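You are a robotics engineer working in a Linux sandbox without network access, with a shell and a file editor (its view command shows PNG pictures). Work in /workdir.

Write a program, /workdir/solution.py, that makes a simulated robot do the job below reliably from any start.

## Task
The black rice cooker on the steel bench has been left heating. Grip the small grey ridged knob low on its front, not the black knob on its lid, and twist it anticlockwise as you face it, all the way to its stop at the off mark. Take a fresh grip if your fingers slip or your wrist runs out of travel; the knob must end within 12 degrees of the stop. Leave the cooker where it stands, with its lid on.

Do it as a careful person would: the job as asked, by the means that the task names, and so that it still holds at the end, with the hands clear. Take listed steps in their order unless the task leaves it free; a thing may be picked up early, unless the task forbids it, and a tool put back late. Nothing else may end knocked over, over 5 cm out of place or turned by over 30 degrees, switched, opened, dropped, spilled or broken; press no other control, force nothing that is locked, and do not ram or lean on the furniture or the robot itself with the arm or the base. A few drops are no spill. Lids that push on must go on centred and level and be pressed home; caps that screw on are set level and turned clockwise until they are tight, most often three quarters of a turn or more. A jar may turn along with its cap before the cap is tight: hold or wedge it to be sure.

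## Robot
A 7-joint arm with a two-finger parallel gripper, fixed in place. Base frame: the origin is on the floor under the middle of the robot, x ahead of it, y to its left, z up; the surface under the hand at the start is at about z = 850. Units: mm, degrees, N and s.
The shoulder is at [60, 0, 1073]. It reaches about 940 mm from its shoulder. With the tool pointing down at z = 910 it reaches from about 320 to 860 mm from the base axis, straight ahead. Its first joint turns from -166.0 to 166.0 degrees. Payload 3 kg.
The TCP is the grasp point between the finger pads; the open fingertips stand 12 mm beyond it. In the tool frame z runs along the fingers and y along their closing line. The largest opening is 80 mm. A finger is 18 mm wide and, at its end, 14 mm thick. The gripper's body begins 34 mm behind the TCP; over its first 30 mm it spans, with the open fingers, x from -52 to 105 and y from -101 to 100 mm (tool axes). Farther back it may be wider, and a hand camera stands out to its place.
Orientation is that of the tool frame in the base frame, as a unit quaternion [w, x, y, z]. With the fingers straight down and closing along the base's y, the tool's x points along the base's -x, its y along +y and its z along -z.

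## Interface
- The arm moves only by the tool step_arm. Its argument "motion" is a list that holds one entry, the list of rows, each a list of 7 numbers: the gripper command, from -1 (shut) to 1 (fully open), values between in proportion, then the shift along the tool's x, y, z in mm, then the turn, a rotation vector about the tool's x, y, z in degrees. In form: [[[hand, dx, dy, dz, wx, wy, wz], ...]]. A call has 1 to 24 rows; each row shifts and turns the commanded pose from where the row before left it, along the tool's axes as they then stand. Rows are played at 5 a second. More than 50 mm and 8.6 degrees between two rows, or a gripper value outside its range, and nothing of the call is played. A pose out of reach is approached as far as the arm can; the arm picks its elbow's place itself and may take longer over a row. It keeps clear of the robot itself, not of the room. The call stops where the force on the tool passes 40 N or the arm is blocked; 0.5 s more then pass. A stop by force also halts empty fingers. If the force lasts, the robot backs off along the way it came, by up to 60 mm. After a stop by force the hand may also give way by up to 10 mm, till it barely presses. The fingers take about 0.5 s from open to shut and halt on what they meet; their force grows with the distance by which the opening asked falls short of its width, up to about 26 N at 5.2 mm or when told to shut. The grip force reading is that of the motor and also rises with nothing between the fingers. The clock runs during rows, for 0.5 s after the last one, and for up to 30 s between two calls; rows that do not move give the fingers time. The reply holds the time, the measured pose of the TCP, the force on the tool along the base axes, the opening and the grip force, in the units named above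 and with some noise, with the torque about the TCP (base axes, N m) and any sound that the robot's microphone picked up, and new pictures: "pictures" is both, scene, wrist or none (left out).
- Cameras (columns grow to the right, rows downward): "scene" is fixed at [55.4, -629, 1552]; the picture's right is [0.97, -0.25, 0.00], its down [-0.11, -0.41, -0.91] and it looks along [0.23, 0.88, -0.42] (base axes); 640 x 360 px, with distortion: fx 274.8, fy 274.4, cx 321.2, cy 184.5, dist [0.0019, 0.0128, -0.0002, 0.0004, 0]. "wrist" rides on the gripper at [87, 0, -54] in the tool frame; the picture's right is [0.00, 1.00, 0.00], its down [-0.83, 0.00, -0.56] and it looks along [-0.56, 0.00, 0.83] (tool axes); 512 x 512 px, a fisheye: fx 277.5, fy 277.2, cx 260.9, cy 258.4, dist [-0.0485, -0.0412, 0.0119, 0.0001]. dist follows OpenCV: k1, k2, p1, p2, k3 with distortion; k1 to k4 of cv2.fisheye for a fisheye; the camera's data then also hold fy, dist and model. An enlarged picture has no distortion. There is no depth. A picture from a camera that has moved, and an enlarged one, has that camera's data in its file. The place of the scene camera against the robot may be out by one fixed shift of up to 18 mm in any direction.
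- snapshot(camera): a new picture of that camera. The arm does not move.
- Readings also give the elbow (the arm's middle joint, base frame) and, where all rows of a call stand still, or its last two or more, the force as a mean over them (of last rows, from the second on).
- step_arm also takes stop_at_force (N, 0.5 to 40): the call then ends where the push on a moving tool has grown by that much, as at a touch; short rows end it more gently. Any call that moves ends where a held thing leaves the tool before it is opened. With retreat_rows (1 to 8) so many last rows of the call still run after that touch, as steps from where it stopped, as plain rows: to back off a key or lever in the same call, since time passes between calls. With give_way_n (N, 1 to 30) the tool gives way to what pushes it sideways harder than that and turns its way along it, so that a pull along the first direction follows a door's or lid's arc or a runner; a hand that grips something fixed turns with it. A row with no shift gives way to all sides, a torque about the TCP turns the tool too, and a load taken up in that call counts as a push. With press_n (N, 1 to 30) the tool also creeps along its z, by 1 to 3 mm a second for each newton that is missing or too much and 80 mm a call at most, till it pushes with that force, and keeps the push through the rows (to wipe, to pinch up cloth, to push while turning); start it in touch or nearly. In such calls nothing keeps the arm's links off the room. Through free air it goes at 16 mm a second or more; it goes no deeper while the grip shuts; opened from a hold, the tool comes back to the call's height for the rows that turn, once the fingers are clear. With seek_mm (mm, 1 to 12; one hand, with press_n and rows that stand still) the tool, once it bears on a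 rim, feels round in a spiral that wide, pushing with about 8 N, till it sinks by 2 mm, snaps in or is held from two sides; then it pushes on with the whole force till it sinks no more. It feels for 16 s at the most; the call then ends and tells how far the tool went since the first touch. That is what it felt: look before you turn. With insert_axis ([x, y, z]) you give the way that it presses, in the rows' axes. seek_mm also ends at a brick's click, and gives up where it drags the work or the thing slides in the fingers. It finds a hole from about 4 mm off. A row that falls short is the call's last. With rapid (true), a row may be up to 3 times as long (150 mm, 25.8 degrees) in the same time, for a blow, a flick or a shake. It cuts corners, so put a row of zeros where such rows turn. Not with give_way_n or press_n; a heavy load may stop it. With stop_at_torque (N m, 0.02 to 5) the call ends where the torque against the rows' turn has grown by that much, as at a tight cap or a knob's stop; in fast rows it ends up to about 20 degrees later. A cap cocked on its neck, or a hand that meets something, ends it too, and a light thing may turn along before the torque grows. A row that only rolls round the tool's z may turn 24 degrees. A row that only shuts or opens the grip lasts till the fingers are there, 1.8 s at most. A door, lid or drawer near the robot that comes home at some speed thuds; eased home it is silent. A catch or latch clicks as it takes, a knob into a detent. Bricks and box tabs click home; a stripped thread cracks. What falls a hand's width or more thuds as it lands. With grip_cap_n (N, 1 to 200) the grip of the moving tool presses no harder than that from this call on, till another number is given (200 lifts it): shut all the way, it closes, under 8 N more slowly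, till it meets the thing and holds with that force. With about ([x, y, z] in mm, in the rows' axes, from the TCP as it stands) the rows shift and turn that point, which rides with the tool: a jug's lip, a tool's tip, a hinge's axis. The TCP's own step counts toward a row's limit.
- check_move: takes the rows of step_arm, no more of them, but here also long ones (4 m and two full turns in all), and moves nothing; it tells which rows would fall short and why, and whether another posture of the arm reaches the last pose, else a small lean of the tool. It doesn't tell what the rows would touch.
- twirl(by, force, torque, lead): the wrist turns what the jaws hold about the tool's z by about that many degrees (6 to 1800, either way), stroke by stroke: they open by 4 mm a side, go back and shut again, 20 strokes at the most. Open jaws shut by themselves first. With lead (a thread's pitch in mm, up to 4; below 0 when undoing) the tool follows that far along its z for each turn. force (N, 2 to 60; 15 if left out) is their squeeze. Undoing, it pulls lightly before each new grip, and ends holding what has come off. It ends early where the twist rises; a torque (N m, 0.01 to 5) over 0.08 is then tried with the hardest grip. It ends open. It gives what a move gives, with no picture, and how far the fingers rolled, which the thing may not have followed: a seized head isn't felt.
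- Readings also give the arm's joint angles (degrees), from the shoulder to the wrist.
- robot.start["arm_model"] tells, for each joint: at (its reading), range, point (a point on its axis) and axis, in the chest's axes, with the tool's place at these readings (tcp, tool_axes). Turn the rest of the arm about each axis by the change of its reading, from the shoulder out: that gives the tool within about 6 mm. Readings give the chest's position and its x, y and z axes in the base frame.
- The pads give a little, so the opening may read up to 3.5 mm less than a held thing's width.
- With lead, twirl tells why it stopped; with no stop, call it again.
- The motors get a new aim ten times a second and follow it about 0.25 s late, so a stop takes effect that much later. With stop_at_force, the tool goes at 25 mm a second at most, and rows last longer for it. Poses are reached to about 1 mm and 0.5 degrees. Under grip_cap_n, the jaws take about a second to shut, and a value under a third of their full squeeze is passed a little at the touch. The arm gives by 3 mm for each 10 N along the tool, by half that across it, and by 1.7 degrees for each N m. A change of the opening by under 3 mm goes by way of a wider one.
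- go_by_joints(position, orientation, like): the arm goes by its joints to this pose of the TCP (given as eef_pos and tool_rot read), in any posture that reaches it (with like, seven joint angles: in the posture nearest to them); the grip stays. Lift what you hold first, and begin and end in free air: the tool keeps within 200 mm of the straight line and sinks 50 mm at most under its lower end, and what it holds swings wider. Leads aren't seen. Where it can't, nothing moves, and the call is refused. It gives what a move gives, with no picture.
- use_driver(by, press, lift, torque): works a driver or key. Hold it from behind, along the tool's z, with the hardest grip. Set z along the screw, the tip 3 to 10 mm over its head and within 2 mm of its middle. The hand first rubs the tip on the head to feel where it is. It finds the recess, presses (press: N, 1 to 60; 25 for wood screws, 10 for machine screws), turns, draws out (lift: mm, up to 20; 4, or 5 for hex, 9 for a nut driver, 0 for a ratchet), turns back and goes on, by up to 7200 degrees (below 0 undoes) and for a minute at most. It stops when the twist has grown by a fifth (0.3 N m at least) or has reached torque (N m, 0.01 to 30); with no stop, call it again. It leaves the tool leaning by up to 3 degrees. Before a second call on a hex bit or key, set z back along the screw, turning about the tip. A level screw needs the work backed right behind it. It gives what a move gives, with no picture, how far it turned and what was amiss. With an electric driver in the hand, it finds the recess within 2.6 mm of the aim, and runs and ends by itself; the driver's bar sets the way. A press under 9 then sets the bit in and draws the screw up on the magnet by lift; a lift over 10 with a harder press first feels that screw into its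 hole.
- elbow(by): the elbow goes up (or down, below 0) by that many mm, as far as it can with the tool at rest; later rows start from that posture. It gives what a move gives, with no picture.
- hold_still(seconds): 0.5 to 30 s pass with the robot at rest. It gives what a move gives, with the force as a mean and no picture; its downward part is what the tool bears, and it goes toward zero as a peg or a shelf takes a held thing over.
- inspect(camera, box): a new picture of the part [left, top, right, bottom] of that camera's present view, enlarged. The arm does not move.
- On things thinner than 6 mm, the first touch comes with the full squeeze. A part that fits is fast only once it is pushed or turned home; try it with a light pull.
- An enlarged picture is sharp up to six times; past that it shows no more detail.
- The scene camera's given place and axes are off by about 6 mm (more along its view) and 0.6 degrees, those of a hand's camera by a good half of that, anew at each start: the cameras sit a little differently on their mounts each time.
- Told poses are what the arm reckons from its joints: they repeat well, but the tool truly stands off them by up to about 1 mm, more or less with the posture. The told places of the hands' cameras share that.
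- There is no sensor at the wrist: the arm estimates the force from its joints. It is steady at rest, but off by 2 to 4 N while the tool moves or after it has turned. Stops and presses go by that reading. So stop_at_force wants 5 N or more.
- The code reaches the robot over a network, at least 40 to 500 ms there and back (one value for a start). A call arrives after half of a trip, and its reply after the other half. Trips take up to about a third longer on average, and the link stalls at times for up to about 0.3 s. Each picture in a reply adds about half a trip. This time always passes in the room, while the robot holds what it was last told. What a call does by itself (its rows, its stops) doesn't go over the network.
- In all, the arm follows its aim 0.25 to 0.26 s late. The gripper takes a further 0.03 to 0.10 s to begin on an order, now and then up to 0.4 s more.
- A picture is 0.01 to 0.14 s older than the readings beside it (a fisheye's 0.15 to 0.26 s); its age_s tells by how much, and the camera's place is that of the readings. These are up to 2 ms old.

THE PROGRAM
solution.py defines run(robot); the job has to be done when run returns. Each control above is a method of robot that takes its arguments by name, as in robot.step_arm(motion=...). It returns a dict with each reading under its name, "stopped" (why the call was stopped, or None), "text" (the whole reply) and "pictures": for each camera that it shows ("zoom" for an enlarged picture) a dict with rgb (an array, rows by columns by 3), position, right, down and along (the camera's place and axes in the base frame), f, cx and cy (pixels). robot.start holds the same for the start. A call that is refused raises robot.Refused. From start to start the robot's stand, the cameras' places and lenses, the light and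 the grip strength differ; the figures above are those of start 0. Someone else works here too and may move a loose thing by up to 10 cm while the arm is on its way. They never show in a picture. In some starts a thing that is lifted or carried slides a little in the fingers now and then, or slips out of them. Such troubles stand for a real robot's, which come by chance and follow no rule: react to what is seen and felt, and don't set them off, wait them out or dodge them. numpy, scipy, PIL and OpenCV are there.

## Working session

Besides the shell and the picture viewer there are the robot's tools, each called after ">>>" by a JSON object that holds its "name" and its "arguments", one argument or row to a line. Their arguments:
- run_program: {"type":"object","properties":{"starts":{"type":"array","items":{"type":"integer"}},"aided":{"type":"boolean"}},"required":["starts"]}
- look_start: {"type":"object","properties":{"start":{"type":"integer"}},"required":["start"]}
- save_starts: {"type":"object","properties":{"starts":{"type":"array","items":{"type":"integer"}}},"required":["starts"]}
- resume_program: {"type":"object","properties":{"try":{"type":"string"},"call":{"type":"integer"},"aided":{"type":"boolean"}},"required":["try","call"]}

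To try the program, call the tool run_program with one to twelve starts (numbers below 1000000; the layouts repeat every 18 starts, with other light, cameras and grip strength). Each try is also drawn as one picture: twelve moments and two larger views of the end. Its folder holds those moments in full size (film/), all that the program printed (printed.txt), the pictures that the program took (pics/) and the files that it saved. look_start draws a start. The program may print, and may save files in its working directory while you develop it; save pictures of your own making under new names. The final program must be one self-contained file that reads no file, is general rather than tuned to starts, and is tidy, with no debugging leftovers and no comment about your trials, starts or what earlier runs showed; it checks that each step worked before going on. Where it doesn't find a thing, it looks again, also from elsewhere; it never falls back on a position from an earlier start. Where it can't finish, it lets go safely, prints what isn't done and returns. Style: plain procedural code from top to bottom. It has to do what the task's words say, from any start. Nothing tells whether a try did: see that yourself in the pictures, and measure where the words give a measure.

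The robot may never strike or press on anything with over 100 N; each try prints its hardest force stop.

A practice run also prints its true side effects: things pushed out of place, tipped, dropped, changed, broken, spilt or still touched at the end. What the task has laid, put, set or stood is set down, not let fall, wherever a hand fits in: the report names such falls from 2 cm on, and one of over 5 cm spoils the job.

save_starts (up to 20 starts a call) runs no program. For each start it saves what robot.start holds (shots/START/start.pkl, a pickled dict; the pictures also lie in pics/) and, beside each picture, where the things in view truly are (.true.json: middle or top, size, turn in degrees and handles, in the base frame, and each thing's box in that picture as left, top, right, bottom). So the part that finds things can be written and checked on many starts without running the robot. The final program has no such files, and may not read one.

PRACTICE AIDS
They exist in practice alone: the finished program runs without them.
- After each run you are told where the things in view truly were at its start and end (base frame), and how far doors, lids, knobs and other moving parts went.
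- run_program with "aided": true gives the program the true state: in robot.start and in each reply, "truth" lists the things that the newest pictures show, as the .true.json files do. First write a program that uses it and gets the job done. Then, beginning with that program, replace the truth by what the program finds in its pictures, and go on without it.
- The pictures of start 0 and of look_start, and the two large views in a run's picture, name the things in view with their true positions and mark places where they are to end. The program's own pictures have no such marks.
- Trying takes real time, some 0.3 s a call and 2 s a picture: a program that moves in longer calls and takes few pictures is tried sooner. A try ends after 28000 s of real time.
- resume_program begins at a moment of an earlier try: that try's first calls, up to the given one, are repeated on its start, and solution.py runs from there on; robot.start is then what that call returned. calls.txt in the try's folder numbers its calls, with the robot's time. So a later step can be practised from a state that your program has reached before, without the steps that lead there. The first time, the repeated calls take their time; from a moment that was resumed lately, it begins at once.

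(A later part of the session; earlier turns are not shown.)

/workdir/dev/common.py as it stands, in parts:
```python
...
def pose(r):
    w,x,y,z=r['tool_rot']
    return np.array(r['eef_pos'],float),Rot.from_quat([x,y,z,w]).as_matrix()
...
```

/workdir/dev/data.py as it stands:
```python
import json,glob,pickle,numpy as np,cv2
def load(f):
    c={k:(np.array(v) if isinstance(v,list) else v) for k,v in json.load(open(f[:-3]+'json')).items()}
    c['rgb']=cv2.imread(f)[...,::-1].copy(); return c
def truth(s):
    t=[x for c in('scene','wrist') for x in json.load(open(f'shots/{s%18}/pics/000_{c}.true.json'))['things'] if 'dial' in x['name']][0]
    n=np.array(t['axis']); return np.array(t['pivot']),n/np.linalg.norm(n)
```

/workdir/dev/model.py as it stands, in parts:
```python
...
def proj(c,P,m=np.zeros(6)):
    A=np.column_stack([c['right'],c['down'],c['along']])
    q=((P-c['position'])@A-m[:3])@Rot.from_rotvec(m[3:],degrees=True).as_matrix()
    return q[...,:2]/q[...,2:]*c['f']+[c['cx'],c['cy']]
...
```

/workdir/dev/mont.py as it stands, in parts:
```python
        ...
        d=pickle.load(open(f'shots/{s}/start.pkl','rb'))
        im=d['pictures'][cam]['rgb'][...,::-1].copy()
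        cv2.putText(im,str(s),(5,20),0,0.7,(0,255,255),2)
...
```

View /workdir/dev/t.png

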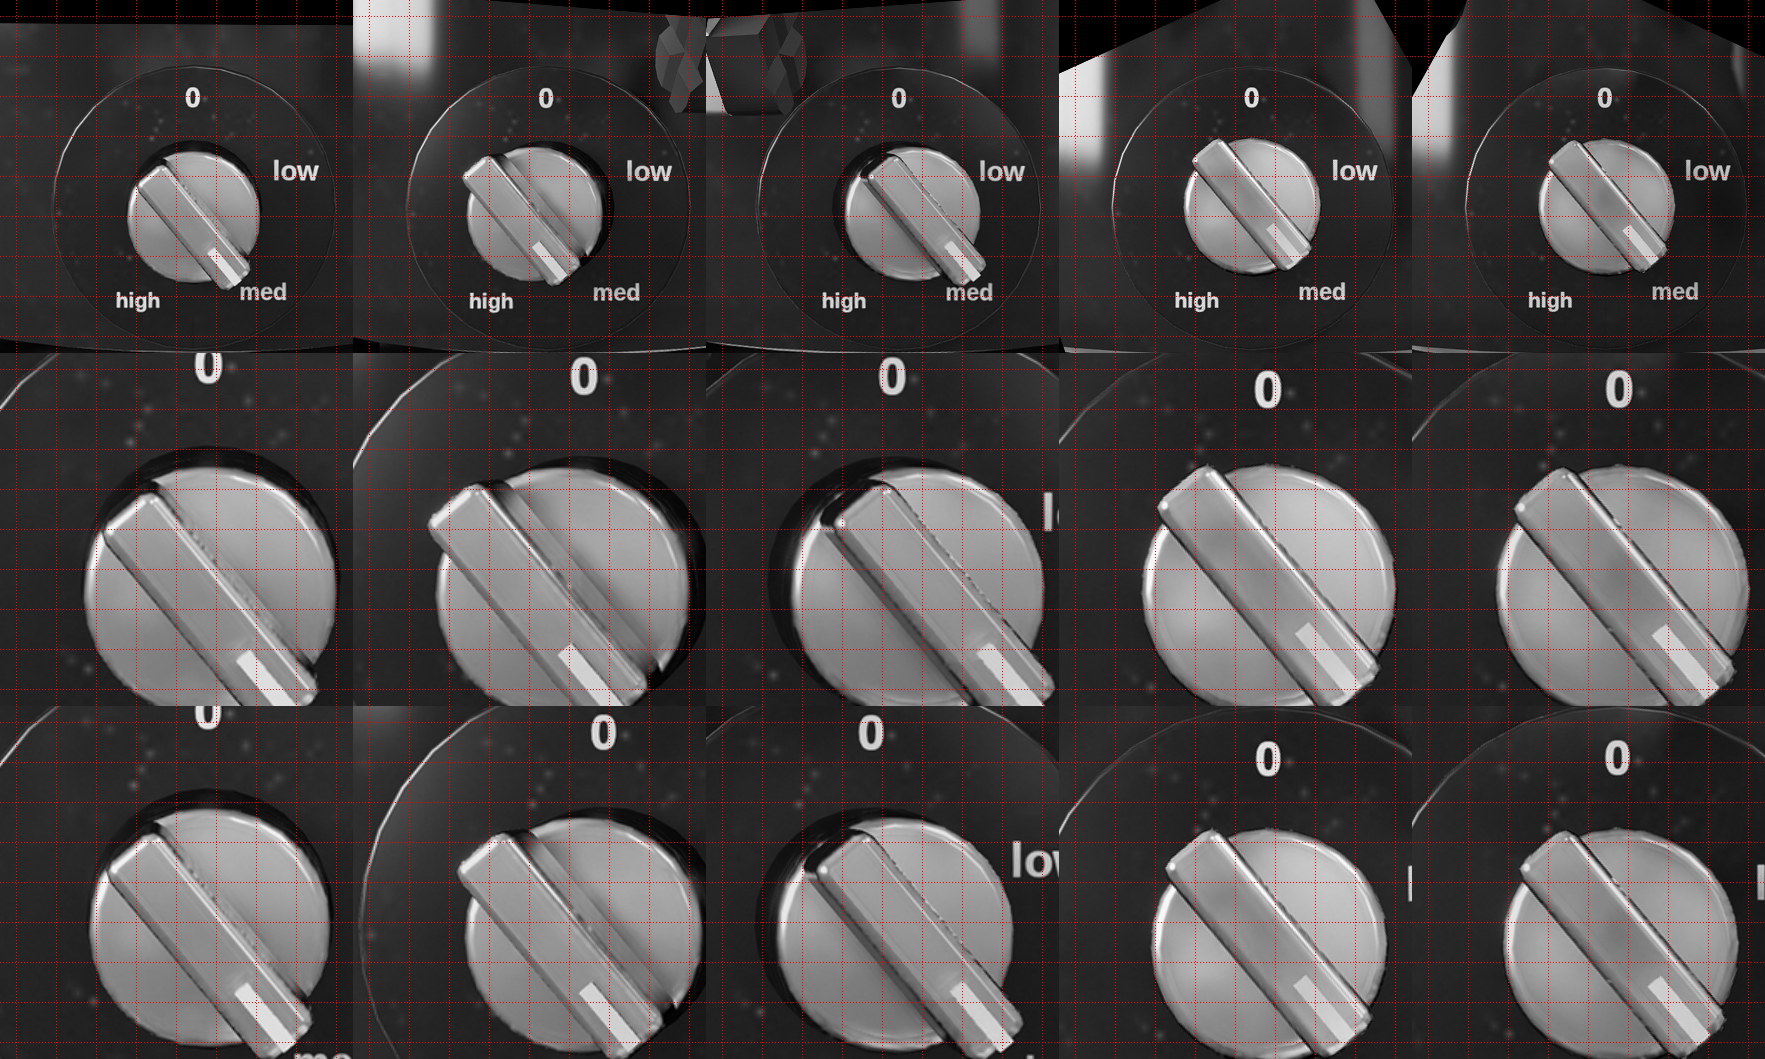

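```bash
cd /workdir; cat > solution.py <<'E'
"""Twist the rice cooker's heat knob anticlockwise to its stop at the off mark.

The wrist camera finds the knob and measures its place from the marks printed
round it. The knob is too near the bench for a level hand, so the hand grips it
pitched down and swings about the knob's own axis in short strokes. The pointer
is read after each stroke.

A dial is a dict: "centre" (where the knob's axis meets the panel), "normal"
(level, out of the panel) and "mount" (the wrist camera's shift and turn from
its told place, in its own axes). Units are mm, degrees and N.
"""
import cv2
import numpy as np
from scipy.optimize import least_squares
from scipy.spatial.transform import Rotation

UP = np.array([0.0, 0.0, 1.0])
BENCH_Z = 850.0
CAMERA_IN_TOOL = np.array([87.0, 0.0, -54.0])
OPEN, SHUT = 1.0, -1.0

# The knob: a disc with a ridge across it; a stripe on the ridge is the pointer.
KNOB_HEIGHT = 52.0
KNOB_RADIUS = 16.0
DISC_DEPTH = 10.0
RIDGE_DEPTH = 21.0
RIDGE_WIDTH = 8.6
STRIPE_WIDTH = 3.0
KNOB_TRAVEL = 210.0
# The marks "0", "low", "med" and "high" on the panel: right, up, width, height.
MARKS = np.array([[0.0, 27.4, 3.7, 5.2], [25.6, 8.75, 11.5, 5.5],
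                  [17.9, -21.45, 11.6, 4.6], [-13.8, -23.65, 10.9, 5.2]])

# Tool poses from which to search the bench: bearing, radius, height over it.
SEARCH_POSES = [(15, 500, 280), (50, 500, 280), (-20, 500, 280), (-55, 500, 280),
                (0, 560, 240), (35, 560, 240), (70, 500, 280)]
# Views of the dial: the camera's range, bearing and elevation, then the tool's
# pitch, yaw and roll. Turning the tool brings out the camera's mounting error.
FAR_VIEW = (340, 0, 18, 55, 0, 0)
FRONT_VIEW = (220, 0, 8, 52, 0, 0)
CLOSE_VIEWS = [FRONT_VIEW, (175, 14, 6, 52, 25, 0), (175, -12, 6, 52, -25, 0),
               (155, 0, 0, 46, 0, 25), (155, 0, 0, 46, 0, -25)]

GRIP_PITCH = 46.0      # the hand clears the cooker and the camera clears the bench
GRIP_STANDOFF = 18.0   # from the panel to the TCP
SWING = 25.0           # the roll either way at which the hand still clears the bench
OVERTURN = 3.0         # seats the knob on its stop
SEATED = 3.0           # no further stroke with the pointer this near the off mark
OFF_WITHIN = 8.0
GUARD_FORCE = 12.0
MAX_STROKES = 12
MAX_ATTEMPTS = 5


# ---------------------------------------------------------------- geometry

def turn(axis, degrees):
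    return Rotation.from_rotvec(axis * degrees, degrees=True).as_matrix()


def level(bearing):
    return turn(UP, bearing)[:, 0]


def bearing_of(vector):
    return np.degrees(np.arctan2(vector[1], vector[0]))


def tool_pose(reading):
    w, x, y, z = reading["tool_rot"]
    return np.array(reading["eef_pos"], float), Rotation.from_quat([x, y, z, w]).as_matrix()


def facing(normal, pitch, roll=0.0):
    """Tool axes that face a panel, pitched down, camera below, rolled anticlockwise."""
    side = np.cross(normal, UP)
    head_on = np.column_stack([-UP, side, -normal])
    return turn(normal, roll) @ turn(side, pitch) @ head_on


def view_pose(dial, view):
    distance, bearing, elevation, pitch, yaw, roll = view
    normal = dial["normal"]
    axes = turn(UP, yaw) @ facing(normal, pitch, roll)
    out = turn(UP, bearing) @ turn(np.cross(normal, UP), elevation) @ normal
    return dial["centre"] + distance * out - axes @ CAMERA_IN_TOOL, axes


def panel_axes(dial):
    """Rows: right, up and out of the panel, for one who faces it."""
    return np.array([np.cross(UP, dial["normal"]), UP, dial["normal"]])


def on_panel(dial, right, up, out=0.0):
    return dial["centre"] + np.stack(np.broadcast_arrays(right, up, out), -1) @ panel_axes(dial)


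def camera_axes(picture):
    return np.column_stack([picture["right"], picture["down"], picture["along"]])


def fisheye_lens(picture):
    matrix = np.array([[picture["f"], 0, picture["cx"]], [0, picture["fy"], picture["cy"]], [0, 0, 1]])
    return matrix, np.array(picture["dist"], float)


# ---------------------------------------------------------------- pictures

def knob_candidates(picture):
    """Rays to bright spots on a dark ground in a wrist picture, the likeliest first."""
    shade = np.log(picture["rgb"].mean(2) + 12).astype(np.float32)
    score = np.zeros_like(shade)
    for radius in (4, 6, 8, 11, 15):
        smooth = cv2.GaussianBlur(shade, (0, 0), radius / 2.2)
        steps = [np.rint(2.2 * radius * level(a)[:2]).astype(int) for a in range(0, 360, 30)]
        ring = np.sort([np.roll(smooth, step, (0, 1)) for step in steps], axis=0)
        score = np.maximum(score, smooth - ring[-3:].mean(0))
    rows, columns = np.nonzero((score == cv2.dilate(score, np.ones((25, 25)))) & (score > 0.12))
    rays = []
    for i in np.argsort(-score[rows, columns]):
        pixel = np.array([[[columns[i], rows[i]]]], float)
        x, y = cv2.fisheye.undistortPoints(pixel, *fisheye_lens(picture)).ravel()
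        ray = camera_axes(picture) @ [x, y, 1.0]
        if np.hypot(x, y) < 2 and ray[2] < 0:
            ray *= (BENCH_Z + KNOB_HEIGHT - picture["position"][2]) / ray[2]
            if 300 < np.linalg.norm((picture["position"] + ray)[:2]) < 1150:
                rays.append(ray)
    return rays[:4]


def sample(zoom, dial, right, up, out=0.0):
    """Grey values of an enlarged picture at points given in the panel's axes."""
    seen = in_camera(zoom, dial, on_panel(dial, right, up, out))
    pixels = seen * zoom["f"] + [zoom["cx"], zoom["cy"]]
    grey = cv2.cvtColor(zoom["rgb"], cv2.COLOR_RGB2GRAY).astype(np.float32)
    return cv2.remap(grey, pixels.astype(np.float32), None, cv2.INTER_LINEAR,
                     borderMode=cv2.BORDER_REPLICATE)


def in_camera(zoom, dial, points):
    """Where points fall on the camera's unit picture plane."""
    local = (points - zoom["position"]) @ camera_axes(zoom) - dial["mount"][:3]
    local = local @ turn(dial["mount"][3:], 1.0)
    return local[..., :2] / local[..., 2:]


def grid(half_width, half_height, step):
    across, high = round(half_width / step), round(half_height / step)
    return np.meshgrid(np.arange(-across, across + 1) * step, np.arange(-high, high + 1) * step)


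def behind_knob(zoom, dial, right, up):
    """Which points of the panel the knob may hide, however it is turned."""
    eye = panel_axes(dial) @ (zoom["position"] + camera_axes(zoom) @ dial["mount"][:3] - dial["centre"])
    hidden = np.zeros(right.shape, bool)
    for depth in (0.0, DISC_DEPTH, RIDGE_DEPTH):
        part = depth / eye[2]
        hidden |= np.hypot(right + (eye[0] - right) * part, up + (eye[1] - up) * part) < KNOB_RADIUS
    return hidden


def thin_strokes(image, step):
    """Keep only what is as thin and bright as print."""
    size = 2 * round(1.2 / step) + 1
    return cv2.morphologyEx(image, cv2.MORPH_TOPHAT, np.ones((size, size)))


def match_marks(zoom, dial, reach):
    """Slide the dial in its plane onto the printed marks. Gives a score and the slid dial."""
    step = 0.5
    right, up = grid(34, 34, step)
    pattern = np.zeros(right.shape, np.float32)
    for x, y, width, height in MARKS:
        pattern[(abs(right - x) < width / 2) & (abs(up - y) < height / 2 - 0.5)] = 1
    mask = (np.hypot(right, up) < 33.5) & ~behind_knob(zoom, dial, right, up)
    mask = cv2.erode(mask.astype(np.uint8), np.ones((3, 3)))
    ink = thin_strokes(sample(zoom, dial, *grid(34 + reach, 34 + reach, step)), step)
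    scores = cv2.matchTemplate(cv2.GaussianBlur(ink, (0, 0), 2), cv2.GaussianBlur(pattern, (0, 0), 2),
                               cv2.TM_CCOEFF_NORMED, mask=mask)
    scores[~(abs(scores) <= 1)] = 0
    _, score, _, (column, row) = cv2.minMaxLoc(scores)
    return score, dict(dial, centre=on_panel(dial, column * step - reach, row * step - reach))


def recognise_dial(zoom, ray):
    """Try ranges and headings for a dial along a ray. Gives the best score and its dial."""
    fits = []
    for stretch in 1.05 ** np.arange(-3, 4):
        for heading in range(-60, 61, 8):
            normal = level(bearing_of(-ray) + heading)
            centre = zoom["position"] + stretch * ray - DISC_DEPTH * normal
            fits.append(match_marks(zoom, {"centre": centre, "normal": normal, "mount": np.zeros(6)}, 16))
    return max(fits, key=lambda fit: fit[0])


def sight_marks(zoom, dial, reach):
    """The marks that are wholly in view, each as (picture, mark, where its middle is seen)."""
    score, dial = match_marks(zoom, dial, reach)
    if score < 0.45:
        return []
    step = 0.125
    sightings = []
    for mark in MARKS:
        middle = mark[:2]
        right, up = grid(mark[2] / 2, mark[3] / 2, step)
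        if behind_knob(zoom, dial, right + middle[0], up + middle[1]).any():
            continue
        right, up = grid(mark[2] / 2 + 0.8, mark[3] / 2 + 0.8, step)
        for _ in range(5):
            patch = sample(zoom, dial, right + middle[0], up + middle[1])
            dark, bright = np.percentile(patch, [20, 97])
            if bright - dark < 12:
                break
            weight = np.clip((patch - dark) / (bright - dark) - 0.25, 0, 0.5)
            middle = middle + [np.average(right, weights=weight), np.average(up, weights=weight)]
        else:
            sightings.append((zoom, mark, in_camera(zoom, dial, on_panel(dial, *middle))))
    return sightings


def fit_dial(dial, sightings):
    """Fit the dial and the camera's mount to the sightings. Gives the dial and each miss in mm."""
    def unpack(x):
        return {"centre": dial["centre"] + x[:3], "normal": turn(UP, x[3]) @ dial["normal"], "mount": x[4:]}

    def misses(x):
        trial = unpack(x)
        return np.array([(in_camera(zoom, trial, on_panel(trial, *mark[:2])) - seen)
                         * np.linalg.norm(dial["centre"] - zoom["position"])
                         for zoom, mark, seen in sightings])

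    spread = np.array([30, 30, 30, 10, 3, 3, 3, 0.35, 0.35, 0.35])
    x = least_squares(lambda x: np.r_[misses(x).ravel() / 0.12, x / spread],
                      np.r_[np.zeros(4), dial["mount"]], loss="soft_l1", f_scale=2.5).x
    return unpack(x), np.linalg.norm(misses(x), axis=1)


def read_pointer(zoom, dial, at_most):
    """Degrees clockwise from the off mark to the pointer, or None if the ridge is not plain to see."""
    step = 0.2
    across, along = grid(6.4, 14, step)

    def edges(angle, lengthwise):
        """How sharply the grey changes across a stretch of a ridge that lies at this angle."""
        c, s = level(angle)[:2]
        strip = sample(zoom, dial, across * c + along * s, along * c - across * s, RIDGE_DEPTH)
        return np.gradient(strip[lengthwise].mean(0))

    angles = np.arange(-15.0, 165.0)
    sides = abs(abs(across[0]) - RIDGE_WIDTH / 2) < 1.8
    strength = np.array([abs(edges(a, abs(along[:, 0]) < 13)[sides]).sum() for a in angles])
    if strength.max() < 1.8 * np.median(strength):
        return None
    angle = angles[strength.argmax()]
    ends = [a for a in (angle, angle + 180) if a == angle or a < at_most + 15]
    stripe = np.sign(across[0]) * (abs(abs(across[0]) - STRIPE_WIDTH / 2) < 0.7)
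    return max(ends, key=lambda a: abs(edges(a, along[:, 0] > 7.5) @ stripe))


# ---------------------------------------------------------------- the arm

def play(robot, state, rows, **stops):
    """Play rows and keep the newest reading. False if something stopped them."""
    for first in range(0, len(rows), 24):
        state["reading"] = robot.step_arm(motion=[rows[first:first + 24]], **stops)
        if state["reading"]["stopped"]:
            print("The arm was stopped:", state["reading"]["stopped"])
            return False
    return True


def still(hand, count):
    return [[hand, 0, 0, 0, 0, 0, 0]] * count


def move(robot, state, position, axes, guarded=True):
    """Take the open hand straight to a pose; guarded, it creeps and stops at a touch."""
    here, now = tool_pose(state["reading"])
    rotation = Rotation.from_matrix(now.T @ axes).as_rotvec(degrees=True)
    count = 1 + int(max(np.linalg.norm(position - here) / (5 if guarded else 30),
                        np.linalg.norm(rotation) / 4))
    rows = [[OPEN, *((position - here) @ now @ turn(rotation, i / count) / count).tolist(),
             *(rotation / count).tolist()] for i in range(count)]
    stops = {"stop_at_force": GUARD_FORCE} if guarded else {}
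    if not play(robot, state, rows + still(OPEN, 1), **stops):
        return False
    here, now = tool_pose(state["reading"])
    askew = np.degrees(Rotation.from_matrix(now.T @ axes).magnitude())
    return np.linalg.norm(position - here) < 6 and askew < 3


def let_go(robot, state):
    """Open the fingers and, if the hand is low, draw it back along them."""
    play(robot, state, still(OPEN, 3))
    here, axes = tool_pose(state["reading"])
    if here[2] < BENCH_Z + KNOB_HEIGHT + 60:
        move(robot, state, here - 60 * axes[:, 2], axes)


def zoom_on(robot, state, point, half_size):
    """An enlarged wrist picture of the space round a point."""
    wrist = robot.start["pictures"]["wrist"]
    first, first_axes = tool_pose(robot.start)
    here, axes = tool_pose(state["reading"])
    local = (first + first_axes @ axes.T @ (point - here) - wrist["position"]) @ camera_axes(wrist)
    pixel = cv2.fisheye.projectPoints(local.reshape(1, 1, 3), np.zeros(3), np.zeros(3),
                                      *fisheye_lens(wrist))[0].ravel()
    height, width = wrist["rgb"].shape[:2]
    half = int(np.clip(wrist["f"] * half_size / np.linalg.norm(local), width / 12 + 1, height / 3))
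    column, row = np.clip(pixel, half, [width - half, height - half]).astype(int).tolist()
    box = [column - half, row - half, column + half, row + half]
    return robot.inspect(camera="wrist", box=box)["pictures"]["zoom"]


# ---------------------------------------------------------------- the job

def spot_dial(robot, state):
    """A rough dial from where the hand is now, or None."""
    picture = robot.snapshot(camera="wrist")["pictures"]["wrist"]
    for ray in knob_candidates(picture):
        score, dial = recognise_dial(zoom_on(robot, state, picture["position"] + ray, 70), ray)
        if score > 0.68:
            return dial
    return None


def find_dial(robot, state):
    """Search the bench, then face the dial from a safe range and find it anew from there."""
    for bearing, radius, height in SEARCH_POSES:
        here, axes = tool_pose(state["reading"])
        rise = BENCH_Z + height - here[2]
        if rise > 40:
            move(robot, state, here + rise * axes[:, 2] / axes[2, 2], axes, guarded=False)
        move(robot, state, radius * level(bearing) + (BENCH_Z + height) * UP,
             facing(-level(bearing), 60), guarded=False)
        dial = spot_dial(robot, state)
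        for _ in range(3):
            if dial is None:
                break
            expected = dial["centre"]
            move(robot, state, *view_pose(dial, FAR_VIEW), guarded=False)
            dial = spot_dial(robot, state)
            if dial is not None and np.linalg.norm(dial["centre"] - expected) < 50:
                return dial
    return None


def measure_dial(robot, state, dial):
    """Refine the dial from close views. None if they disagree, as when the cooker was moved."""
    sightings = []
    for view in CLOSE_VIEWS:
        if not move(robot, state, *view_pose(dial, view)) and state["reading"]["stopped"]:
            return None
        reach = 12 if sightings else 25
        fresh = sight_marks(zoom_on(robot, state, dial["centre"], 38 + reach), dial, reach)
        if len(fresh) < 2:
            return None
        sightings += fresh
        dial, misses = fit_dial(dial, sightings)
        if np.median(misses[-len(fresh):]) > 0.7 or np.linalg.norm(dial["mount"][:3]) > 16:
            return None
    return dial


def check_pointer(robot, state, dial):
    """The pointer's angle now; None if it can't be read or the dial is not where it was."""
    zoom = zoom_on(robot, state, dial["centre"], 44)
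    score, seen = match_marks(zoom, dial, 8)
    if score < 0.45 or np.linalg.norm(seen["centre"] - dial["centre"]) > 3:
        return None
    angle = read_pointer(zoom, seen, state["pointer"])
    if angle is not None:
        state["pointer"] = angle
        print(f"The pointer is {angle:.0f} degrees from the off mark.")
    return angle


def stroke(robot, state, dial, degrees):
    """Grip the knob afresh, turn it anticlockwise and open. False if any part went wrong."""
    normal = dial["normal"]
    axes = facing(normal, GRIP_PITCH, -SWING)
    if not move(robot, state, dial["centre"] + GRIP_STANDOFF * normal, axes):
        return False
    held = play(robot, state, still(SHUT, 3)) and abs(state["reading"]["gripper_width"] - 2 * KNOB_RADIUS) < 5
    count = 1 + int(degrees / 4)
    rows = [[SHUT, 0, 0, 0, *(normal @ axes * degrees / count).tolist()]] * count
    turned = held and play(robot, state, rows, stop_at_force=1.5 * GUARD_FORCE)
    play(robot, state, still(OPEN, 2))
    return turned and state["reading"]["gripper_width"] > 3 * KNOB_RADIUS


def twist_to_stop(robot, state, dial):
    """Make strokes until the pointer is at the off mark or two in a row gain nothing."""
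    angle = check_pointer(robot, state, dial)
    idle = 0
    for _ in range(MAX_STROKES):
        if angle is None or angle <= SEATED or idle == 2:
            return
        if not stroke(robot, state, dial, min(2 * SWING, angle + OVERTURN)):
            print("The stroke did not go through.")
            return
        before, angle = angle, check_pointer(robot, state, dial)
        idle = idle + 1 if angle is not None and before - angle < 2 else 0


def switch_off(robot, state):
    """Gives None once the knob is seen to be off with the hand clear, else what is amiss."""
    for _ in range(MAX_ATTEMPTS):
        dial = find_dial(robot, state)
        if dial is None:
            return "the cooker's knob was not found"
        dial = measure_dial(robot, state, dial)
        if dial is None:
            print("The knob is not where it was expected; looking again.")
            let_go(robot, state)
            continue
        twist_to_stop(robot, state, dial)
        let_go(robot, state)
        move(robot, state, *view_pose(dial, FRONT_VIEW))
        angle = check_pointer(robot, state, dial)
        if angle is not None and angle <= OFF_WITHIN:
            return None
    return "the knob was not seen to reach the off mark"


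def run(robot):
    state = {"reading": robot.start, "pointer": KNOB_TRAVEL}
    try:
        amiss = switch_off(robot, state)
    except robot.Refused as refusal:
        amiss = f"the robot refused a call ({refusal}) before the knob was seen to be off"
    if amiss:
        let_go(robot, state)
        print(f"Not done: {amiss}.")
    else:
        print("Done: the knob is at the off mark and the hand is clear.")
E
cat > dev/off.py <<'E'
import sys,time; sys.path[:0]=['dev','.']
from data import *
import solution as S
np.set_printoptions(suppress=True,precision=2,linewidth=150)
def rank(c,K,n):
    rays=S.knob_candidates(c); d=K+n*12-c['position']; d/=np.linalg.norm(d)
    return [round(float(np.degrees(np.arccos(r@d/np.linalg.norm(r)))),1) for r in rays],rays
for s in range(18): print(s,rank(load(f'shots/{s}/pics/000_wrist.png'),*truth(s))[0],end='; ')
print()
for s in range(5):
    K,n=truth(s); a,rays=rank(load(f'runs/006_start{s}/pics/001_wrist.png'),K,n)
    zs=[load(f) for f in sorted(glob.glob(f'runs/006_start{s}/pics/*zoom.png'))]
    t=time.time();sc,d=S.recognise_dial(zs[0],rays[np.argmin(a)])
    err=lambda d:(np.array([np.cross(S.UP,n),S.UP,n])@(d['centre']-K),round(float((S.bearing_of(d['normal'])-S.bearing_of(n)+180)%360-180),2))
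    print(s,a,round(sc,2),err(d),round(time.time()-t,1))
    sg=[]
    for z in zs[1:]:
        sc=S.match_marks(z,d,25)[0]
        f=S.sight_marks(z,d,12 if sg else 25); sg+=f; d,m=S.fit_dial(d,sg); t=time.time()
        print('   ',round(sc,2),len(f),err(d),d['mount'],m.max().round(2),S.read_pointer(z,d,210),round(time.time()-t,1))
E
python dev/off.py
```

```text
0 [77.8, 0.7, 5.9, 37.7]; 1 [1.0, 35.5, 23.5, 45.4]; 2 [9.4, 0.8, 41.7, 29.6]; 3 [0.3, 68.6, 61.9, 54.6]; 4 [0.9, 63.2, 4.0, 4.6]; 5 [1.9, 55.4, 50.2, 50.0]; 6 [4.6, 55.4, 40.1, 6.5]; 7 [52.5, 58.9, 0.8, 72.2]; 8 [1.3, 62.8, 67.5, 58.7]; 9 [0.3, 11.2, 9.9, 35.2]; 10 [0.6, 63.3, 56.2, 37.2]; 11 [0.9, 31.7, 34.8, 61.5]; 12 [10.9, 42.4, 0.6, 11.3]; 13 [77.1, 37.6, 61.9, 19.9]; 14 [0.7, 70.3, 22.6, 32.4]; 15 [57.7, 53.5, 0.4, 53.5]; 16 [80.7, 74.4, 38.1, 64.6]; 17 [83.8, 66.5, 27.1, 62.2]; 
0 [0.9, 16.5, 75.9, 70.8] 0.85 (array([-2.33,  7.04,  6.24]), -0.75) 1.1
    0.86 4 (array([ 4.3 ,  1.82, -4.85]), 0.75) [ 0.07  0.01 -0.12  0.09 -0.08 -0.22] 0.35 140.0 0.1
    0.94 4 (array([1.36, 2.52, 1.61]), 0.07) [ 2.14 -1.51 -6.51  0.14  0.12 -0.22] 0.41 140.0 0.1
    0.95 2 (array([0.05, 1.8 , 1.42]), 0.31) [ 2.74 -1.78 -5.79  0.21  0.29 -0.23] 0.43 139.0 0.1
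    0.95 4 (array([ 0.34, -0.8 ,  1.45]), 0.07) [ 2.46 -4.27 -4.96  0.2   0.29 -0.21] 0.44 140.0 0.1
    0.94 4 (array([-0.19, -0.94,  1.36]), -0.07) [ 3.03 -3.87 -4.99  0.33  0.28 -0.2 ] 0.42 140.0 0.1
1 [63.4, 0.6, 58.4, 60.0] 0.96 (array([4.11, 2.9 , 4.68]), -0.21) 1.1
    0.97 4 (array([2.81, 3.84, 3.01]), 0.78) [-0.01 -0.01 -0.01  0.04  0.06  0.17] 0.14 140.0 0.1
    0.98 4 (array([1.97, 2.95, 1.82]), 0.18) [0.66 0.49 1.08 0.28 0.12 0.26] 0.17 140.0 0.1
    0.97 2 (array([-0.12,  1.75,  1.5 ]), 0.52) [ 1.65 -0.04  2.23  0.38  0.39  0.22] 0.21 140.0 0.1
    0.97 4 (array([-1.01, -0.78,  1.54]), 0.5) [ 2.51 -2.49  3.09  0.36  0.4   0.19] 0.21 140.0 0.1
    0.97 4 (array([-0.69, -0.48,  1.52]), 0.72) [ 1.92 -2.57  3.02  0.26  0.47  0.18] 0.24 140.0 0.2
2 [62.2, 1.0, 55.5, 41.5] 0.91 (array([ 2.69, -5.43, -6.86]), 2.01) 1.0
    0.92 4 (array([ 3.69, -2.85,  1.53]), 0.35) [ 0.01  0.01  0.09  0.05 -0.13 -0.39] 0.2 140.0 0.1
    0.97 3 (array([ 1.59, -2.71,  0.89]), 0.3) [ 1.91  0.39  0.41  0.06 -0.08 -0.38] 0.19 140.0 0.1
    0.97 2 (array([ 0.35, -3.23,  0.45]), 0.04) [ 2.39  0.47  1.04  0.16  0.12 -0.33] 0.23 140.0 0.1
    0.97 4 (array([ 0.56, -0.8 ,  0.47]), 0.08) [ 2.2   2.83  0.27  0.18  0.11 -0.33] 0.23 140.0 0.1
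    0.98 4 (array([ 0.93, -0.62,  0.51]), 0.3) [ 1.72  2.6   0.22  0.08  0.14 -0.36] 0.24 140.0 0.2
3 [65.4, 0.5, 61.3, 63.7] 0.95 (array([ 1.15,  3.3 , 11.45]), 0.8) 1.5
    0.89 4 (array([ 2.98, -3.22,  1.18]), 3.71) [ 0.02  0.02 -0.12  0.18 -0.19 -0.58] 1.74 140.0 0.2
    0.98 3 (array([ 3.98, -1.93,  0.24]), 3.13) [-0.65  0.14  0.64 -0.18 -0.25 -0.44] 1.94 141.0 0.2
    0.96 2 (array([ 0.84, -3.43,  0.57]), 3.39) [ 2.03 -0.59  1.86 -0.02 -0.15 -0.5 ] 2.01 139.0 0.2
    0.96 4 (array([-0.66,  0.73,  0.65]), 1.11) [ 3.91  3.41  0.72 -0.   -0.23 -0.4 ] 2.19 140.0 0.2
    0.97 4 (array([-0.9 ,  0.12,  0.58]), 0.01) [ 4.78  3.15  0.85  0.07 -0.39 -0.29] 2.18 140.0 0.2
4 [0.7, 16.3, 72.2, 77.5] 0.88 (array([-8.48,  7.88,  9.61]), -0.32) 1.3
    0.89 4 (array([-4.33,  3.38,  1.48]), -0.16) [ 0.04  0.01 -0.09  0.02  0.01  0.02] 0.05 140.0 0.2
    0.94 3 (array([-0.4 ,  2.47,  0.92]), -0.14) [-3.46 -0.12  0.92  0.15 -0.1   0.04] 0.06 140.0 0.2
    0.96 2 (array([-0.45,  1.96,  1.11]), -0.82) [-2.73 -0.05  0.71  0.31 -0.23  0.28] 0.17 140.0 0.2
    0.96 4 (array([-0.16, -0.77,  1.02]), -0.21) [-3.24 -2.78  1.47  0.27 -0.18  0.23] 0.16 140.0 0.2
    0.95 4 (array([ 0.36, -0.31,  1.15]), 0.32) [-4.18 -2.89  1.46  0.13 -0.07  0.15] 0.36 140.0 0.2
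```

```bash
cd /workdir; python - <<'E'
s=open('solution.py').read()
s=s.replace("""        right, up = grid(mark[2] / 2, mark[3] / 2, step)
        if behind_knob(zoom, dial, right + middle[0], up + middle[1]).any():
            continue
        right, up = grid(mark[2] / 2 + 0.8, mark[3] / 2 + 0.8, step)
""","""        right, up = grid(mark[2] / 2 + 0.8, mark[3] / 2 + 0.8, step)
        if behind_knob(zoom, dial, right + middle[0], up + middle[1]).any():
            continue
""")
s=s.replace("""        else:
            sightings.append(""","""        if bright - dark >= 12 and np.linalg.norm(middle - mark[:2]) < 1.5:
            sightings.append(""")
s=s.replace("(175, 14, 6, 52, 25, 0), (175, -12, 6, 52, -25, 0)","(175, 14, 0, 50, 25, 0), (175, -12, 0, 50, -25, 0)").replace("FRONT_VIEW = (220, 0, 8, 52, 0, 0)","FRONT_VIEW = (220, 0, 5, 50, 0, 0)").replace("rays[:4]","rays[:6]")
open('dev/sol.py','w').write(s)
E
cat > dev/log.py <<'E'

np.set_printoptions(suppress=True,precision=1,linewidth=170)
def _wrap(name,fmt):
    f=globals()[name]
    def g(*a,**k):
        o=f(*a,**k); print(' ',name,fmt(o,*a)); return o
    globals()[name]=g
_d=lambda d:(d['centre'],round(float(bearing_of(d['normal'])),1),d['mount'])
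_wrap('recognise_dial',lambda o,*a:(round(o[0],2),o[1]['centre']))
_wrap('fit_dial',lambda o,*a:(_d(o[0]),len(o[1]),round(float(o[1].max()),2)))
_wrap('play',lambda o,r,s,rows:[len(rows)]+[s['reading'][k] for k in('time','eef_pos','contact_force','gripper_width','joint angles')]+[s['reading'].get('heard','')])
E
cat dev/sol.py dev/log.py > solution.py
```

```text
(no output)
```

>>> {"name": "run_program", "arguments": {
  "starts": [5,8,13]
}}

```text
start 5: the program ran to its end; ended at 84 s after 38 calls; force stops 0; side effects: none; picture: runs/007_start5/film.png
truly, at the start (base frame, mm): rice cooker heat dial middle [737.0, 497.0, 902.0], turned to 70.0 degrees (shut 210.0, open 0.0); mug middle [783.0, -20.0, 897.0], turned -45.0 degrees
truly, at the end (base frame, mm): rice cooker heat dial middle [737.0, 497.0, 902.0], turned to 210.0 degrees (shut 210.0, open 0.0); rice cooker middle [829.0, 589.0, 945.0], turned -45.0 degrees; mug middle [940.0, 163.0, 897.0], turned -25.0 degrees; kettle switch middle [1012.0, 280.0, 888.0], turned to 0.0 degrees (shut 0.0, open 14.0); kettle base middle [1041.0, 387.0, 861.0], turned -45.0 degrees; kettle middle [1063.0, 365.0, 964.0], turned -45.0 degrees; measuring jug middle [654.0, 845.0, 922.0], turned -45.0 degrees; mug middle [783.0, -20.0, 897.0], turned -45.0 degrees; cereal bowl middle [460.0, 813.0, 884.0], turned -45.0 degrees
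truly, parts that move: rice cooker heat dial turns from 210 (shut) to 0 (open) degrees: 70 at the start, 70 to 210 on the way, 210 at the end; kettle switch turns from 0 (shut) to 14 (open) degrees: 0 at the start, 0 to 0 on the way, 0 at the end
, array([ 4. , -1.3, -6. , -0.4,  0.3,  0.2])), 11, 0.14)
  play [11, 33.7, [697.3, 469.9, 921.9], [-0.5, -0.3, -0.4], 80.1, [62.2, 48.1, -28.0, 97.7, 13.9, -7.3, -18.3], '']
  fit_dial ((array([742.4, 502. , 900. ]), -135.5, array([ 3.8, -3.4, -5.5, -0.4,  0.2,  0.2])), 15, 0.16)
  play [14, 38.2, [709.8, 456.4, 919.2], [-1.4, 0.4, -1.2], 80.1, [-0.8, 53.0, 43.9, 93.5, 17.3, 6.8, -33.0], '']
  fit_dial ((array([742.2, 502.5, 901.5]), -133.6, array([ 2.4, -1.7, -5.8, -0.3,  0.8,  0. ])), 19, 0.49)
The pointer is 140 degrees from the off mark.
  play [10, 42.9, [729.4, 490.3, 901.2], [-0.2, -0.4, -0.5], 80.1, [6.2, 59.2, 39.9, 81.6, 15.1, 11.4, -31.4], '']
  play [3, 44.8, [729.3, 490.1, 901.3], [-0.7, -0.9, -0.4], 32.8, [6.1, 59.1, 39.9, 81.7, 15.2, 11.4, -31.5], '']
  play [13, 48.3, [729.4, 489.4, 901.4], [0.4, -1.0, 0.9], 32.8, [56.0, 54.9, -24.7, 86.2, 5.7, -4.2, -12.2], '']
  play [2, 50.1, [729.2, 489.8, 901.5], [0.0, -0.7, 0.3], 80.1, [55.8, 54.8, -24.3, 86.2, 5.5, -4.4, -12.4], '']
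The pointer is 89 degrees from the off mark.
  play [14, 54.7, [729.0, 489.1, 901.5], [0.9, -0.2, 0.0], 80.1, [5.3, 59.5, 40.8, 82.0, 13.5, 11.3, -30.7], '']
  play [3, 56.6, [728.9, 489.5, 901.4], [1.0, 0.5, 0.0], 33.0, [5.4, 59.5, 40.8, 81.9, 13.5, 11.3, -30.7], '']
  play [13, 60.2, [729.1, 489.1, 901.5], [-1.0, -0.8, 0.5], 32.8, [56.3, 55.0, -25.2, 86.4, 4.6, -4.9, -11.2], 'click']
  play [2, 61.9, [729.1, 489.7, 901.6], [-0.1, -0.3, 0.2], 79.8, [55.7, 54.8, -24.4, 86.3, 4.3, -4.7, -11.5], '']
The pointer is 38 degrees from the off mark.
  play [14, 66.5, [729.2, 489.7, 901.6], [-0.4, 0.7, -1.1], 79.8, [5.0, 59.9, 41.3, 81.9, 11.8, 11.3, -29.8], '']
  play [3, 68.5, [729.2, 489.8, 901.3], [-0.2, -0.4, -0.9], 31.9, [5.1, 59.8, 41.1, 81.7, 11.9, 11.8, -29.5], '']
  play [11, 71.6, [729.2, 489.5, 901.2], [0.4, -1.9, 0.9], 31.9, [43.7, 51.5, -9.2, 85.9, 2.3, -2.5, -14.0], 'click']
  play [2, 73.3, [729.3, 489.5, 901.7], [0.1, 0.0, 1.0], 79.5, [44.4, 51.6, -10.1, 86.0, 2.3, -2.9, -13.8], '']
The pointer is 0 degrees from the off mark.
  play [3, 75.8, [729.3, 489.5, 901.7], [0.0, 0.1, 1.2], 79.5, [44.4, 51.6, -10.1, 86.0, 2.3, -2.9, -13.8], '']
  play [13, 79.3, [691.6, 468.5, 942.9], [0.4, -0.4, -0.5], 79.5, [47.4, 40.5, -12.1, 100.0, 2.0, -5.5, -13.6], '']
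  play [14, 83.1, [661.1, 416.7, 936.0], [-0.4, -0.1, -0.9], 79.5, [15.5, 33.5, 20.8, 111.4, 3.3, -2.0, -20.7], '']
The pointer is 0 degrees from the off mark.
Done: the knob is at the off mark and the hand is clear.

start 8: the program ran to its end; ended at 69 s after 39 calls; force stops 0; side effects: none; picture: runs/007_start8/film.png
truly, at the start (base frame, mm): rice cooker heat dial middle [823.0, -120.0, 902.0], turned to 70.0 degrees (shut 210.0, open 0.0); mug middle [490.0, -518.0, 897.0], turned -90.0 degrees
truly, at the end (base frame, mm): rice cooker heat dial middle [823.0, -119.0, 902.0], turned to 210.0 degrees (shut 210.0, open 0.0); rice cooker middle [953.0, -120.0, 945.0], turned -90.0 degrees; rice cooker lid middle [953.0, -120.0, 1065.0], turned -90.0 degrees; mug middle [730.0, -500.0, 897.0], turned -70.0 degrees; kettle switch middle [863.0, -467.0, 888.0], turned to 0.0 degrees (shut 0.0, open 14.0); kettle base middle [960.0, -412.0, 861.0], turned -90.0 degrees; kettle middle [960.0, -443.0, 964.0], turned -90.0 degrees; kettle lid middle [961.0, -415.0, 1065.0], turned to -0.0 degrees (shut 0.0, open 82.0); measuring jug middle [1010.0, 185.0, 922.0], turned -90.0 degrees; rice cooker plug middle [1134.0, -170.0, 1080.0], turned -90.0 degrees; cereal bowl middle [850.0, 300.0, 884.0], turned -90.0 degrees
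truly, parts that move: rice cooker heat dial turns from 210 (shut) to 0 (open) degrees: 70 at the start, 70 to 210 on the way, 210 at the end; kettle switch turns from 0 (shut) to 14 (open) degrees: 0 at the start, 0 to 0 on the way, 0 at the end; kettle lid turns from 0 (shut) to 82 (open) degrees: -0 at the start, -0 to -0 on the way, -0 at the end
)), 11, 1.65)
  play [11, 28.2, [775.7, -109.6, 921.5], [-2.9, 0.5, 0.5], 79.9, [9.5, 38.9, -8.8, 106.6, 57.6, -18.9, -68.0], '']
  fit_dial ((array([ 830.7, -119.8,  902.6]), 179.4, array([ 0.9,  0.1, -7. , -0.2,  0.1, -0.3])), 15, 1.71)
  play [14, 31.9, [774.5, -127.9, 921.9], [3.2, -2.4, 0.1], 79.9, [-48.5, 41.6, 45.4, 106.4, 55.6, 4.6, -64.9], '']
  fit_dial ((array([ 830.7, -119.4,  902.4]), 179.5, array([ 1.5,  0.4, -6.9, -0.1,  0. , -0.2])), 19, 1.74)
The pointer is 140 degrees from the off mark.
  play [10, 35.0, [814.1, -119.4, 902.3], [-0.2, -0.2, 0.3], 79.9, [-40.6, 47.1, 39.4, 97.5, 51.2, 6.3, -60.2], '']
  play [3, 36.6, [813.8, -119.7, 901.9], [-0.9, -1.0, 0.3], 33.1, [-40.6, 47.1, 39.3, 97.5, 51.2, 6.2, -60.1], '']
  play [13, 40.0, [814.0, -119.5, 902.8], [-2.8, 1.5, 1.0], 33.1, [15.9, 46.9, -20.6, 100.0, 44.7, -12.1, -49.8], '']
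  play [2, 41.3, [813.4, -118.9, 902.3], [-3.2, 2.1, -1.4], 79.6, [15.2, 46.7, -19.6, 100.2, 44.5, -12.6, -49.9], '']
The pointer is 90 degrees from the off mark.
  play [14, 45.1, [813.8, -118.8, 902.1], [2.1, -3.0, 1.6], 79.6, [-41.6, 47.6, 40.6, 98.4, 46.3, 4.8, -56.0], '']
  play [3, 46.9, [813.7, -119.0, 901.9], [1.8, -3.4, 1.5], 32.8, [-41.8, 47.6, 40.6, 98.4, 46.2, 5.0, -56.2], '']
  play [13, 50.0, [813.8, -119.0, 902.8], [-1.6, 2.2, -0.3], 32.8, [16.6, 47.0, -21.7, 100.6, 41.9, -12.0, -46.8], 'click']
  play [2, 51.4, [813.5, -118.8, 902.4], [-1.7, 2.5, -1.2], 79.9, [16.5, 46.9, -21.6, 100.7, 41.9, -12.0, -46.8], '']
The pointer is 39 degrees from the off mark.
  play [14, 55.1, [813.6, -119.1, 902.3], [2.7, -1.3, 1.4], 79.9, [-44.2, 49.0, 43.3, 99.2, 40.6, 3.5, -52.6], '']
  play [3, 56.7, [813.6, -119.0, 902.2], [2.6, -1.4, 1.3], 32.4, [-44.2, 49.0, 43.3, 99.2, 40.6, 3.5, -52.6], '']
  play [11, 59.5, [813.5, -118.8, 902.6], [-5.0, 2.8, 1.0], 32.4, [2.6, 42.9, -6.6, 101.6, 36.7, -11.8, -45.1], 'click']
  play [2, 60.7, [813.8, -119.1, 902.0], [-2.6, 1.0, -1.0], 79.6, [3.9, 43.2, -7.9, 101.5, 36.9, -11.9, -45.2], '']
The pointer is -1 degrees from the off mark.
  play [3, 62.3, [813.8, -119.1, 902.1], [-2.5, 1.0, -1.1], 79.6, [3.9, 43.2, -7.9, 101.5, 36.9, -11.9, -45.2], '']
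  play [14, 65.7, [772.1, -105.9, 942.7], [0.4, -0.3, -0.4], 79.6, [6.5, 32.8, -8.9, 113.1, 37.9, -13.4, -45.8], '']
  play [14, 69.1, [712.6, -119.2, 937.2], [0.1, -0.3, 1.2], 79.6, [-31.9, 25.2, 27.1, 124.6, 32.6, -8.8, -44.3], '']
The pointer is 0 degrees from the off mark.
Done: the knob is at the off mark and the hand is clear.

start 13: the program ran to its end; ended at 80 s after 38 calls; force stops 0; side effects: none; picture: runs/007_start13/film.png
truly, at the start (base frame, mm): rice cooker heat dial middle [737.0, 426.0, 902.0], turned to 70.0 degrees (shut 210.0, open 0.0); used noodle cup middle [184.0, 693.0, 902.0], turned -45.0 degrees; kitchen scale tare button middle [105.0, 777.0, 869.0], slid to -0.0 (shut 0.0, open 2.0)
truly, at the end (base frame, mm): rice cooker heat dial middle [737.0, 426.0, 902.0], turned to 210.0 degrees (shut 210.0, open 0.0); rice cooker middle [829.0, 518.0, 945.0], turned -45.0 degrees; rice cooker lid middle [829.0, 518.0, 1065.0], turned -45.0 degrees; mug middle [940.0, 92.0, 897.0], turned -25.0 degrees; kettle switch middle [1012.0, 209.0, 888.0], turned to 0.0 degrees (shut 0.0, open 14.0); rice cooker cord middle [955.0, 603.0, 910.0]; kettle base middle [1041.0, 317.0, 861.0], turned -45.0 degrees; kettle middle [1063.0, 295.0, 964.0], turned -45.0 degrees; kettle lid middle [1044.0, 315.0, 1065.0], turned to -0.0 degrees (shut 0.0, open 82.0); measuring jug middle [654.0, 775.0, 922.0], turned -45.0 degrees; cereal bowl middle [460.0, 742.0, 884.0], turned -45.0 degrees; mug middle [783.0, -90.0, 897.0], turned -45.0 degrees
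truly, parts that move: rice cooker heat dial turns from 210 (shut) to 0 (open) degrees: 70 at the start, 69.6 to 210 on the way, 210 at the end; kitchen scale tare button slides from 0 (shut) to 2 (open) mm: -0 at the start, -0 to -0 on the way, -0 at the end; kettle switch turns from 0 (shut) to 14 (open) degrees: 0 at the start, 0 to 0 on the way, 0 at the end; kettle lid turns from 0 (shut) to 82 (open) degrees: -0 at the start, -0 to -0 on the way, -0 at the end
0.2, 923.2], [-1.7, -0.4, -0.9], 80.0, [159.1, -61.2, -115.5, 100.2, -120.7, 40.0, 50.6], '']
  fit_dial ((array([743.4, 431.6, 901.7]), -135.9, array([-1. , -1.3,  4.3,  0.1,  0.2, -0.1])), 15, 1.08)
  play [14, 36.3, [711.1, 386.2, 921.7], [0.9, 1.2, -0.5], 80.0, [147.8, -86.1, -103.2, 95.7, -78.3, 27.4, 22.6], '']
  fit_dial ((array([743.7, 431.3, 901.7]), -135.9, array([-1.4, -1.7,  4.3, -0. ,  0.2, -0.1])), 19, 1.12)
The pointer is 140 degrees from the off mark.
  play [10, 40.5, [730.7, 418.9, 901.1], [1.1, -0.4, -0.6], 80.0, [155.3, -88.8, -104.0, 86.7, -77.5, 27.1, 20.7], '']
  play [3, 42.4, [730.2, 419.5, 901.9], [-1.2, 0.1, 1.1], 32.8, [155.3, -88.6, -103.9, 86.7, -77.3, 27.6, 20.8], '']
  play [13, 45.8, [730.5, 419.1, 901.7], [-1.4, 1.0, 1.6], 32.8, [163.4, -69.9, -115.0, 90.3, -122.6, 40.6, 44.9], '']
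  play [2, 47.5, [730.2, 419.0, 901.4], [-0.8, -0.1, 2.9], 79.6, [163.4, -69.9, -115.0, 90.4, -122.5, 40.9, 45.2], '']
The pointer is 91 degrees from the off mark.
  play [14, 51.8, [730.1, 418.5, 901.0], [1.5, 0.8, -3.0], 79.6, [155.0, -89.5, -103.3, 86.8, -78.6, 27.8, 20.8], '']
  play [3, 53.6, [729.4, 419.0, 901.4], [-0.6, 2.1, -2.7], 32.8, [155.0, -89.4, -103.3, 86.9, -78.7, 27.8, 20.8], '']
  play [13, 57.1, [730.1, 418.5, 901.2], [-1.1, -0.2, 1.1], 32.8, [163.9, -68.8, -116.3, 90.2, -121.6, 39.4, 45.6], 'click']
  play [2, 58.7, [730.2, 418.4, 901.2], [-1.0, -0.5, 2.1], 80.0, [163.8, -68.9, -116.2, 90.2, -121.5, 39.4, 45.6], '']
The pointer is 40 degrees from the off mark.
  play [14, 63.1, [731.4, 418.8, 902.2], [-0.3, 1.2, 0.3], 80.0, [155.3, -88.7, -103.7, 86.5, -77.9, 27.9, 20.9], '']
  play [3, 65.0, [730.3, 419.8, 902.5], [-2.2, 2.1, 0.2], 32.2, [155.4, -88.6, -103.7, 86.6, -78.0, 27.9, 21.1], '']
  play [11, 68.0, [730.4, 419.5, 901.3], [-2.4, -0.1, -0.7], 32.0, [162.8, -70.6, -115.4, 89.0, -114.9, 35.6, 43.1], 'click']
  play [2, 69.7, [730.9, 419.0, 902.0], [-1.7, -0.8, 0.9], 80.0, [163.0, -70.1, -115.6, 89.1, -116.1, 36.1, 44.1], '']
The pointer is 0 degrees from the off mark.
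  play [3, 71.8, [730.9, 419.0, 902.0], [-1.6, -0.5, 0.4], 80.0, [163.0, -70.1, -115.6, 89.1, -116.1, 36.1, 44.1], '']
  play [13, 75.3, [692.0, 400.0, 942.6], [1.5, 0.8, -0.2], 80.0, [155.6, -62.7, -111.6, 101.1, -114.9, 38.0, 47.8], '']
  play [14, 78.9, [659.0, 349.7, 936.5], [0.5, -0.4, -0.6], 80.0, [142.7, -65.9, -107.1, 110.4, -97.8, 31.8, 39.5], '']
The pointer is 0 degrees from the off mark.
Done: the knob is at the off mark and the hand is clear.
```

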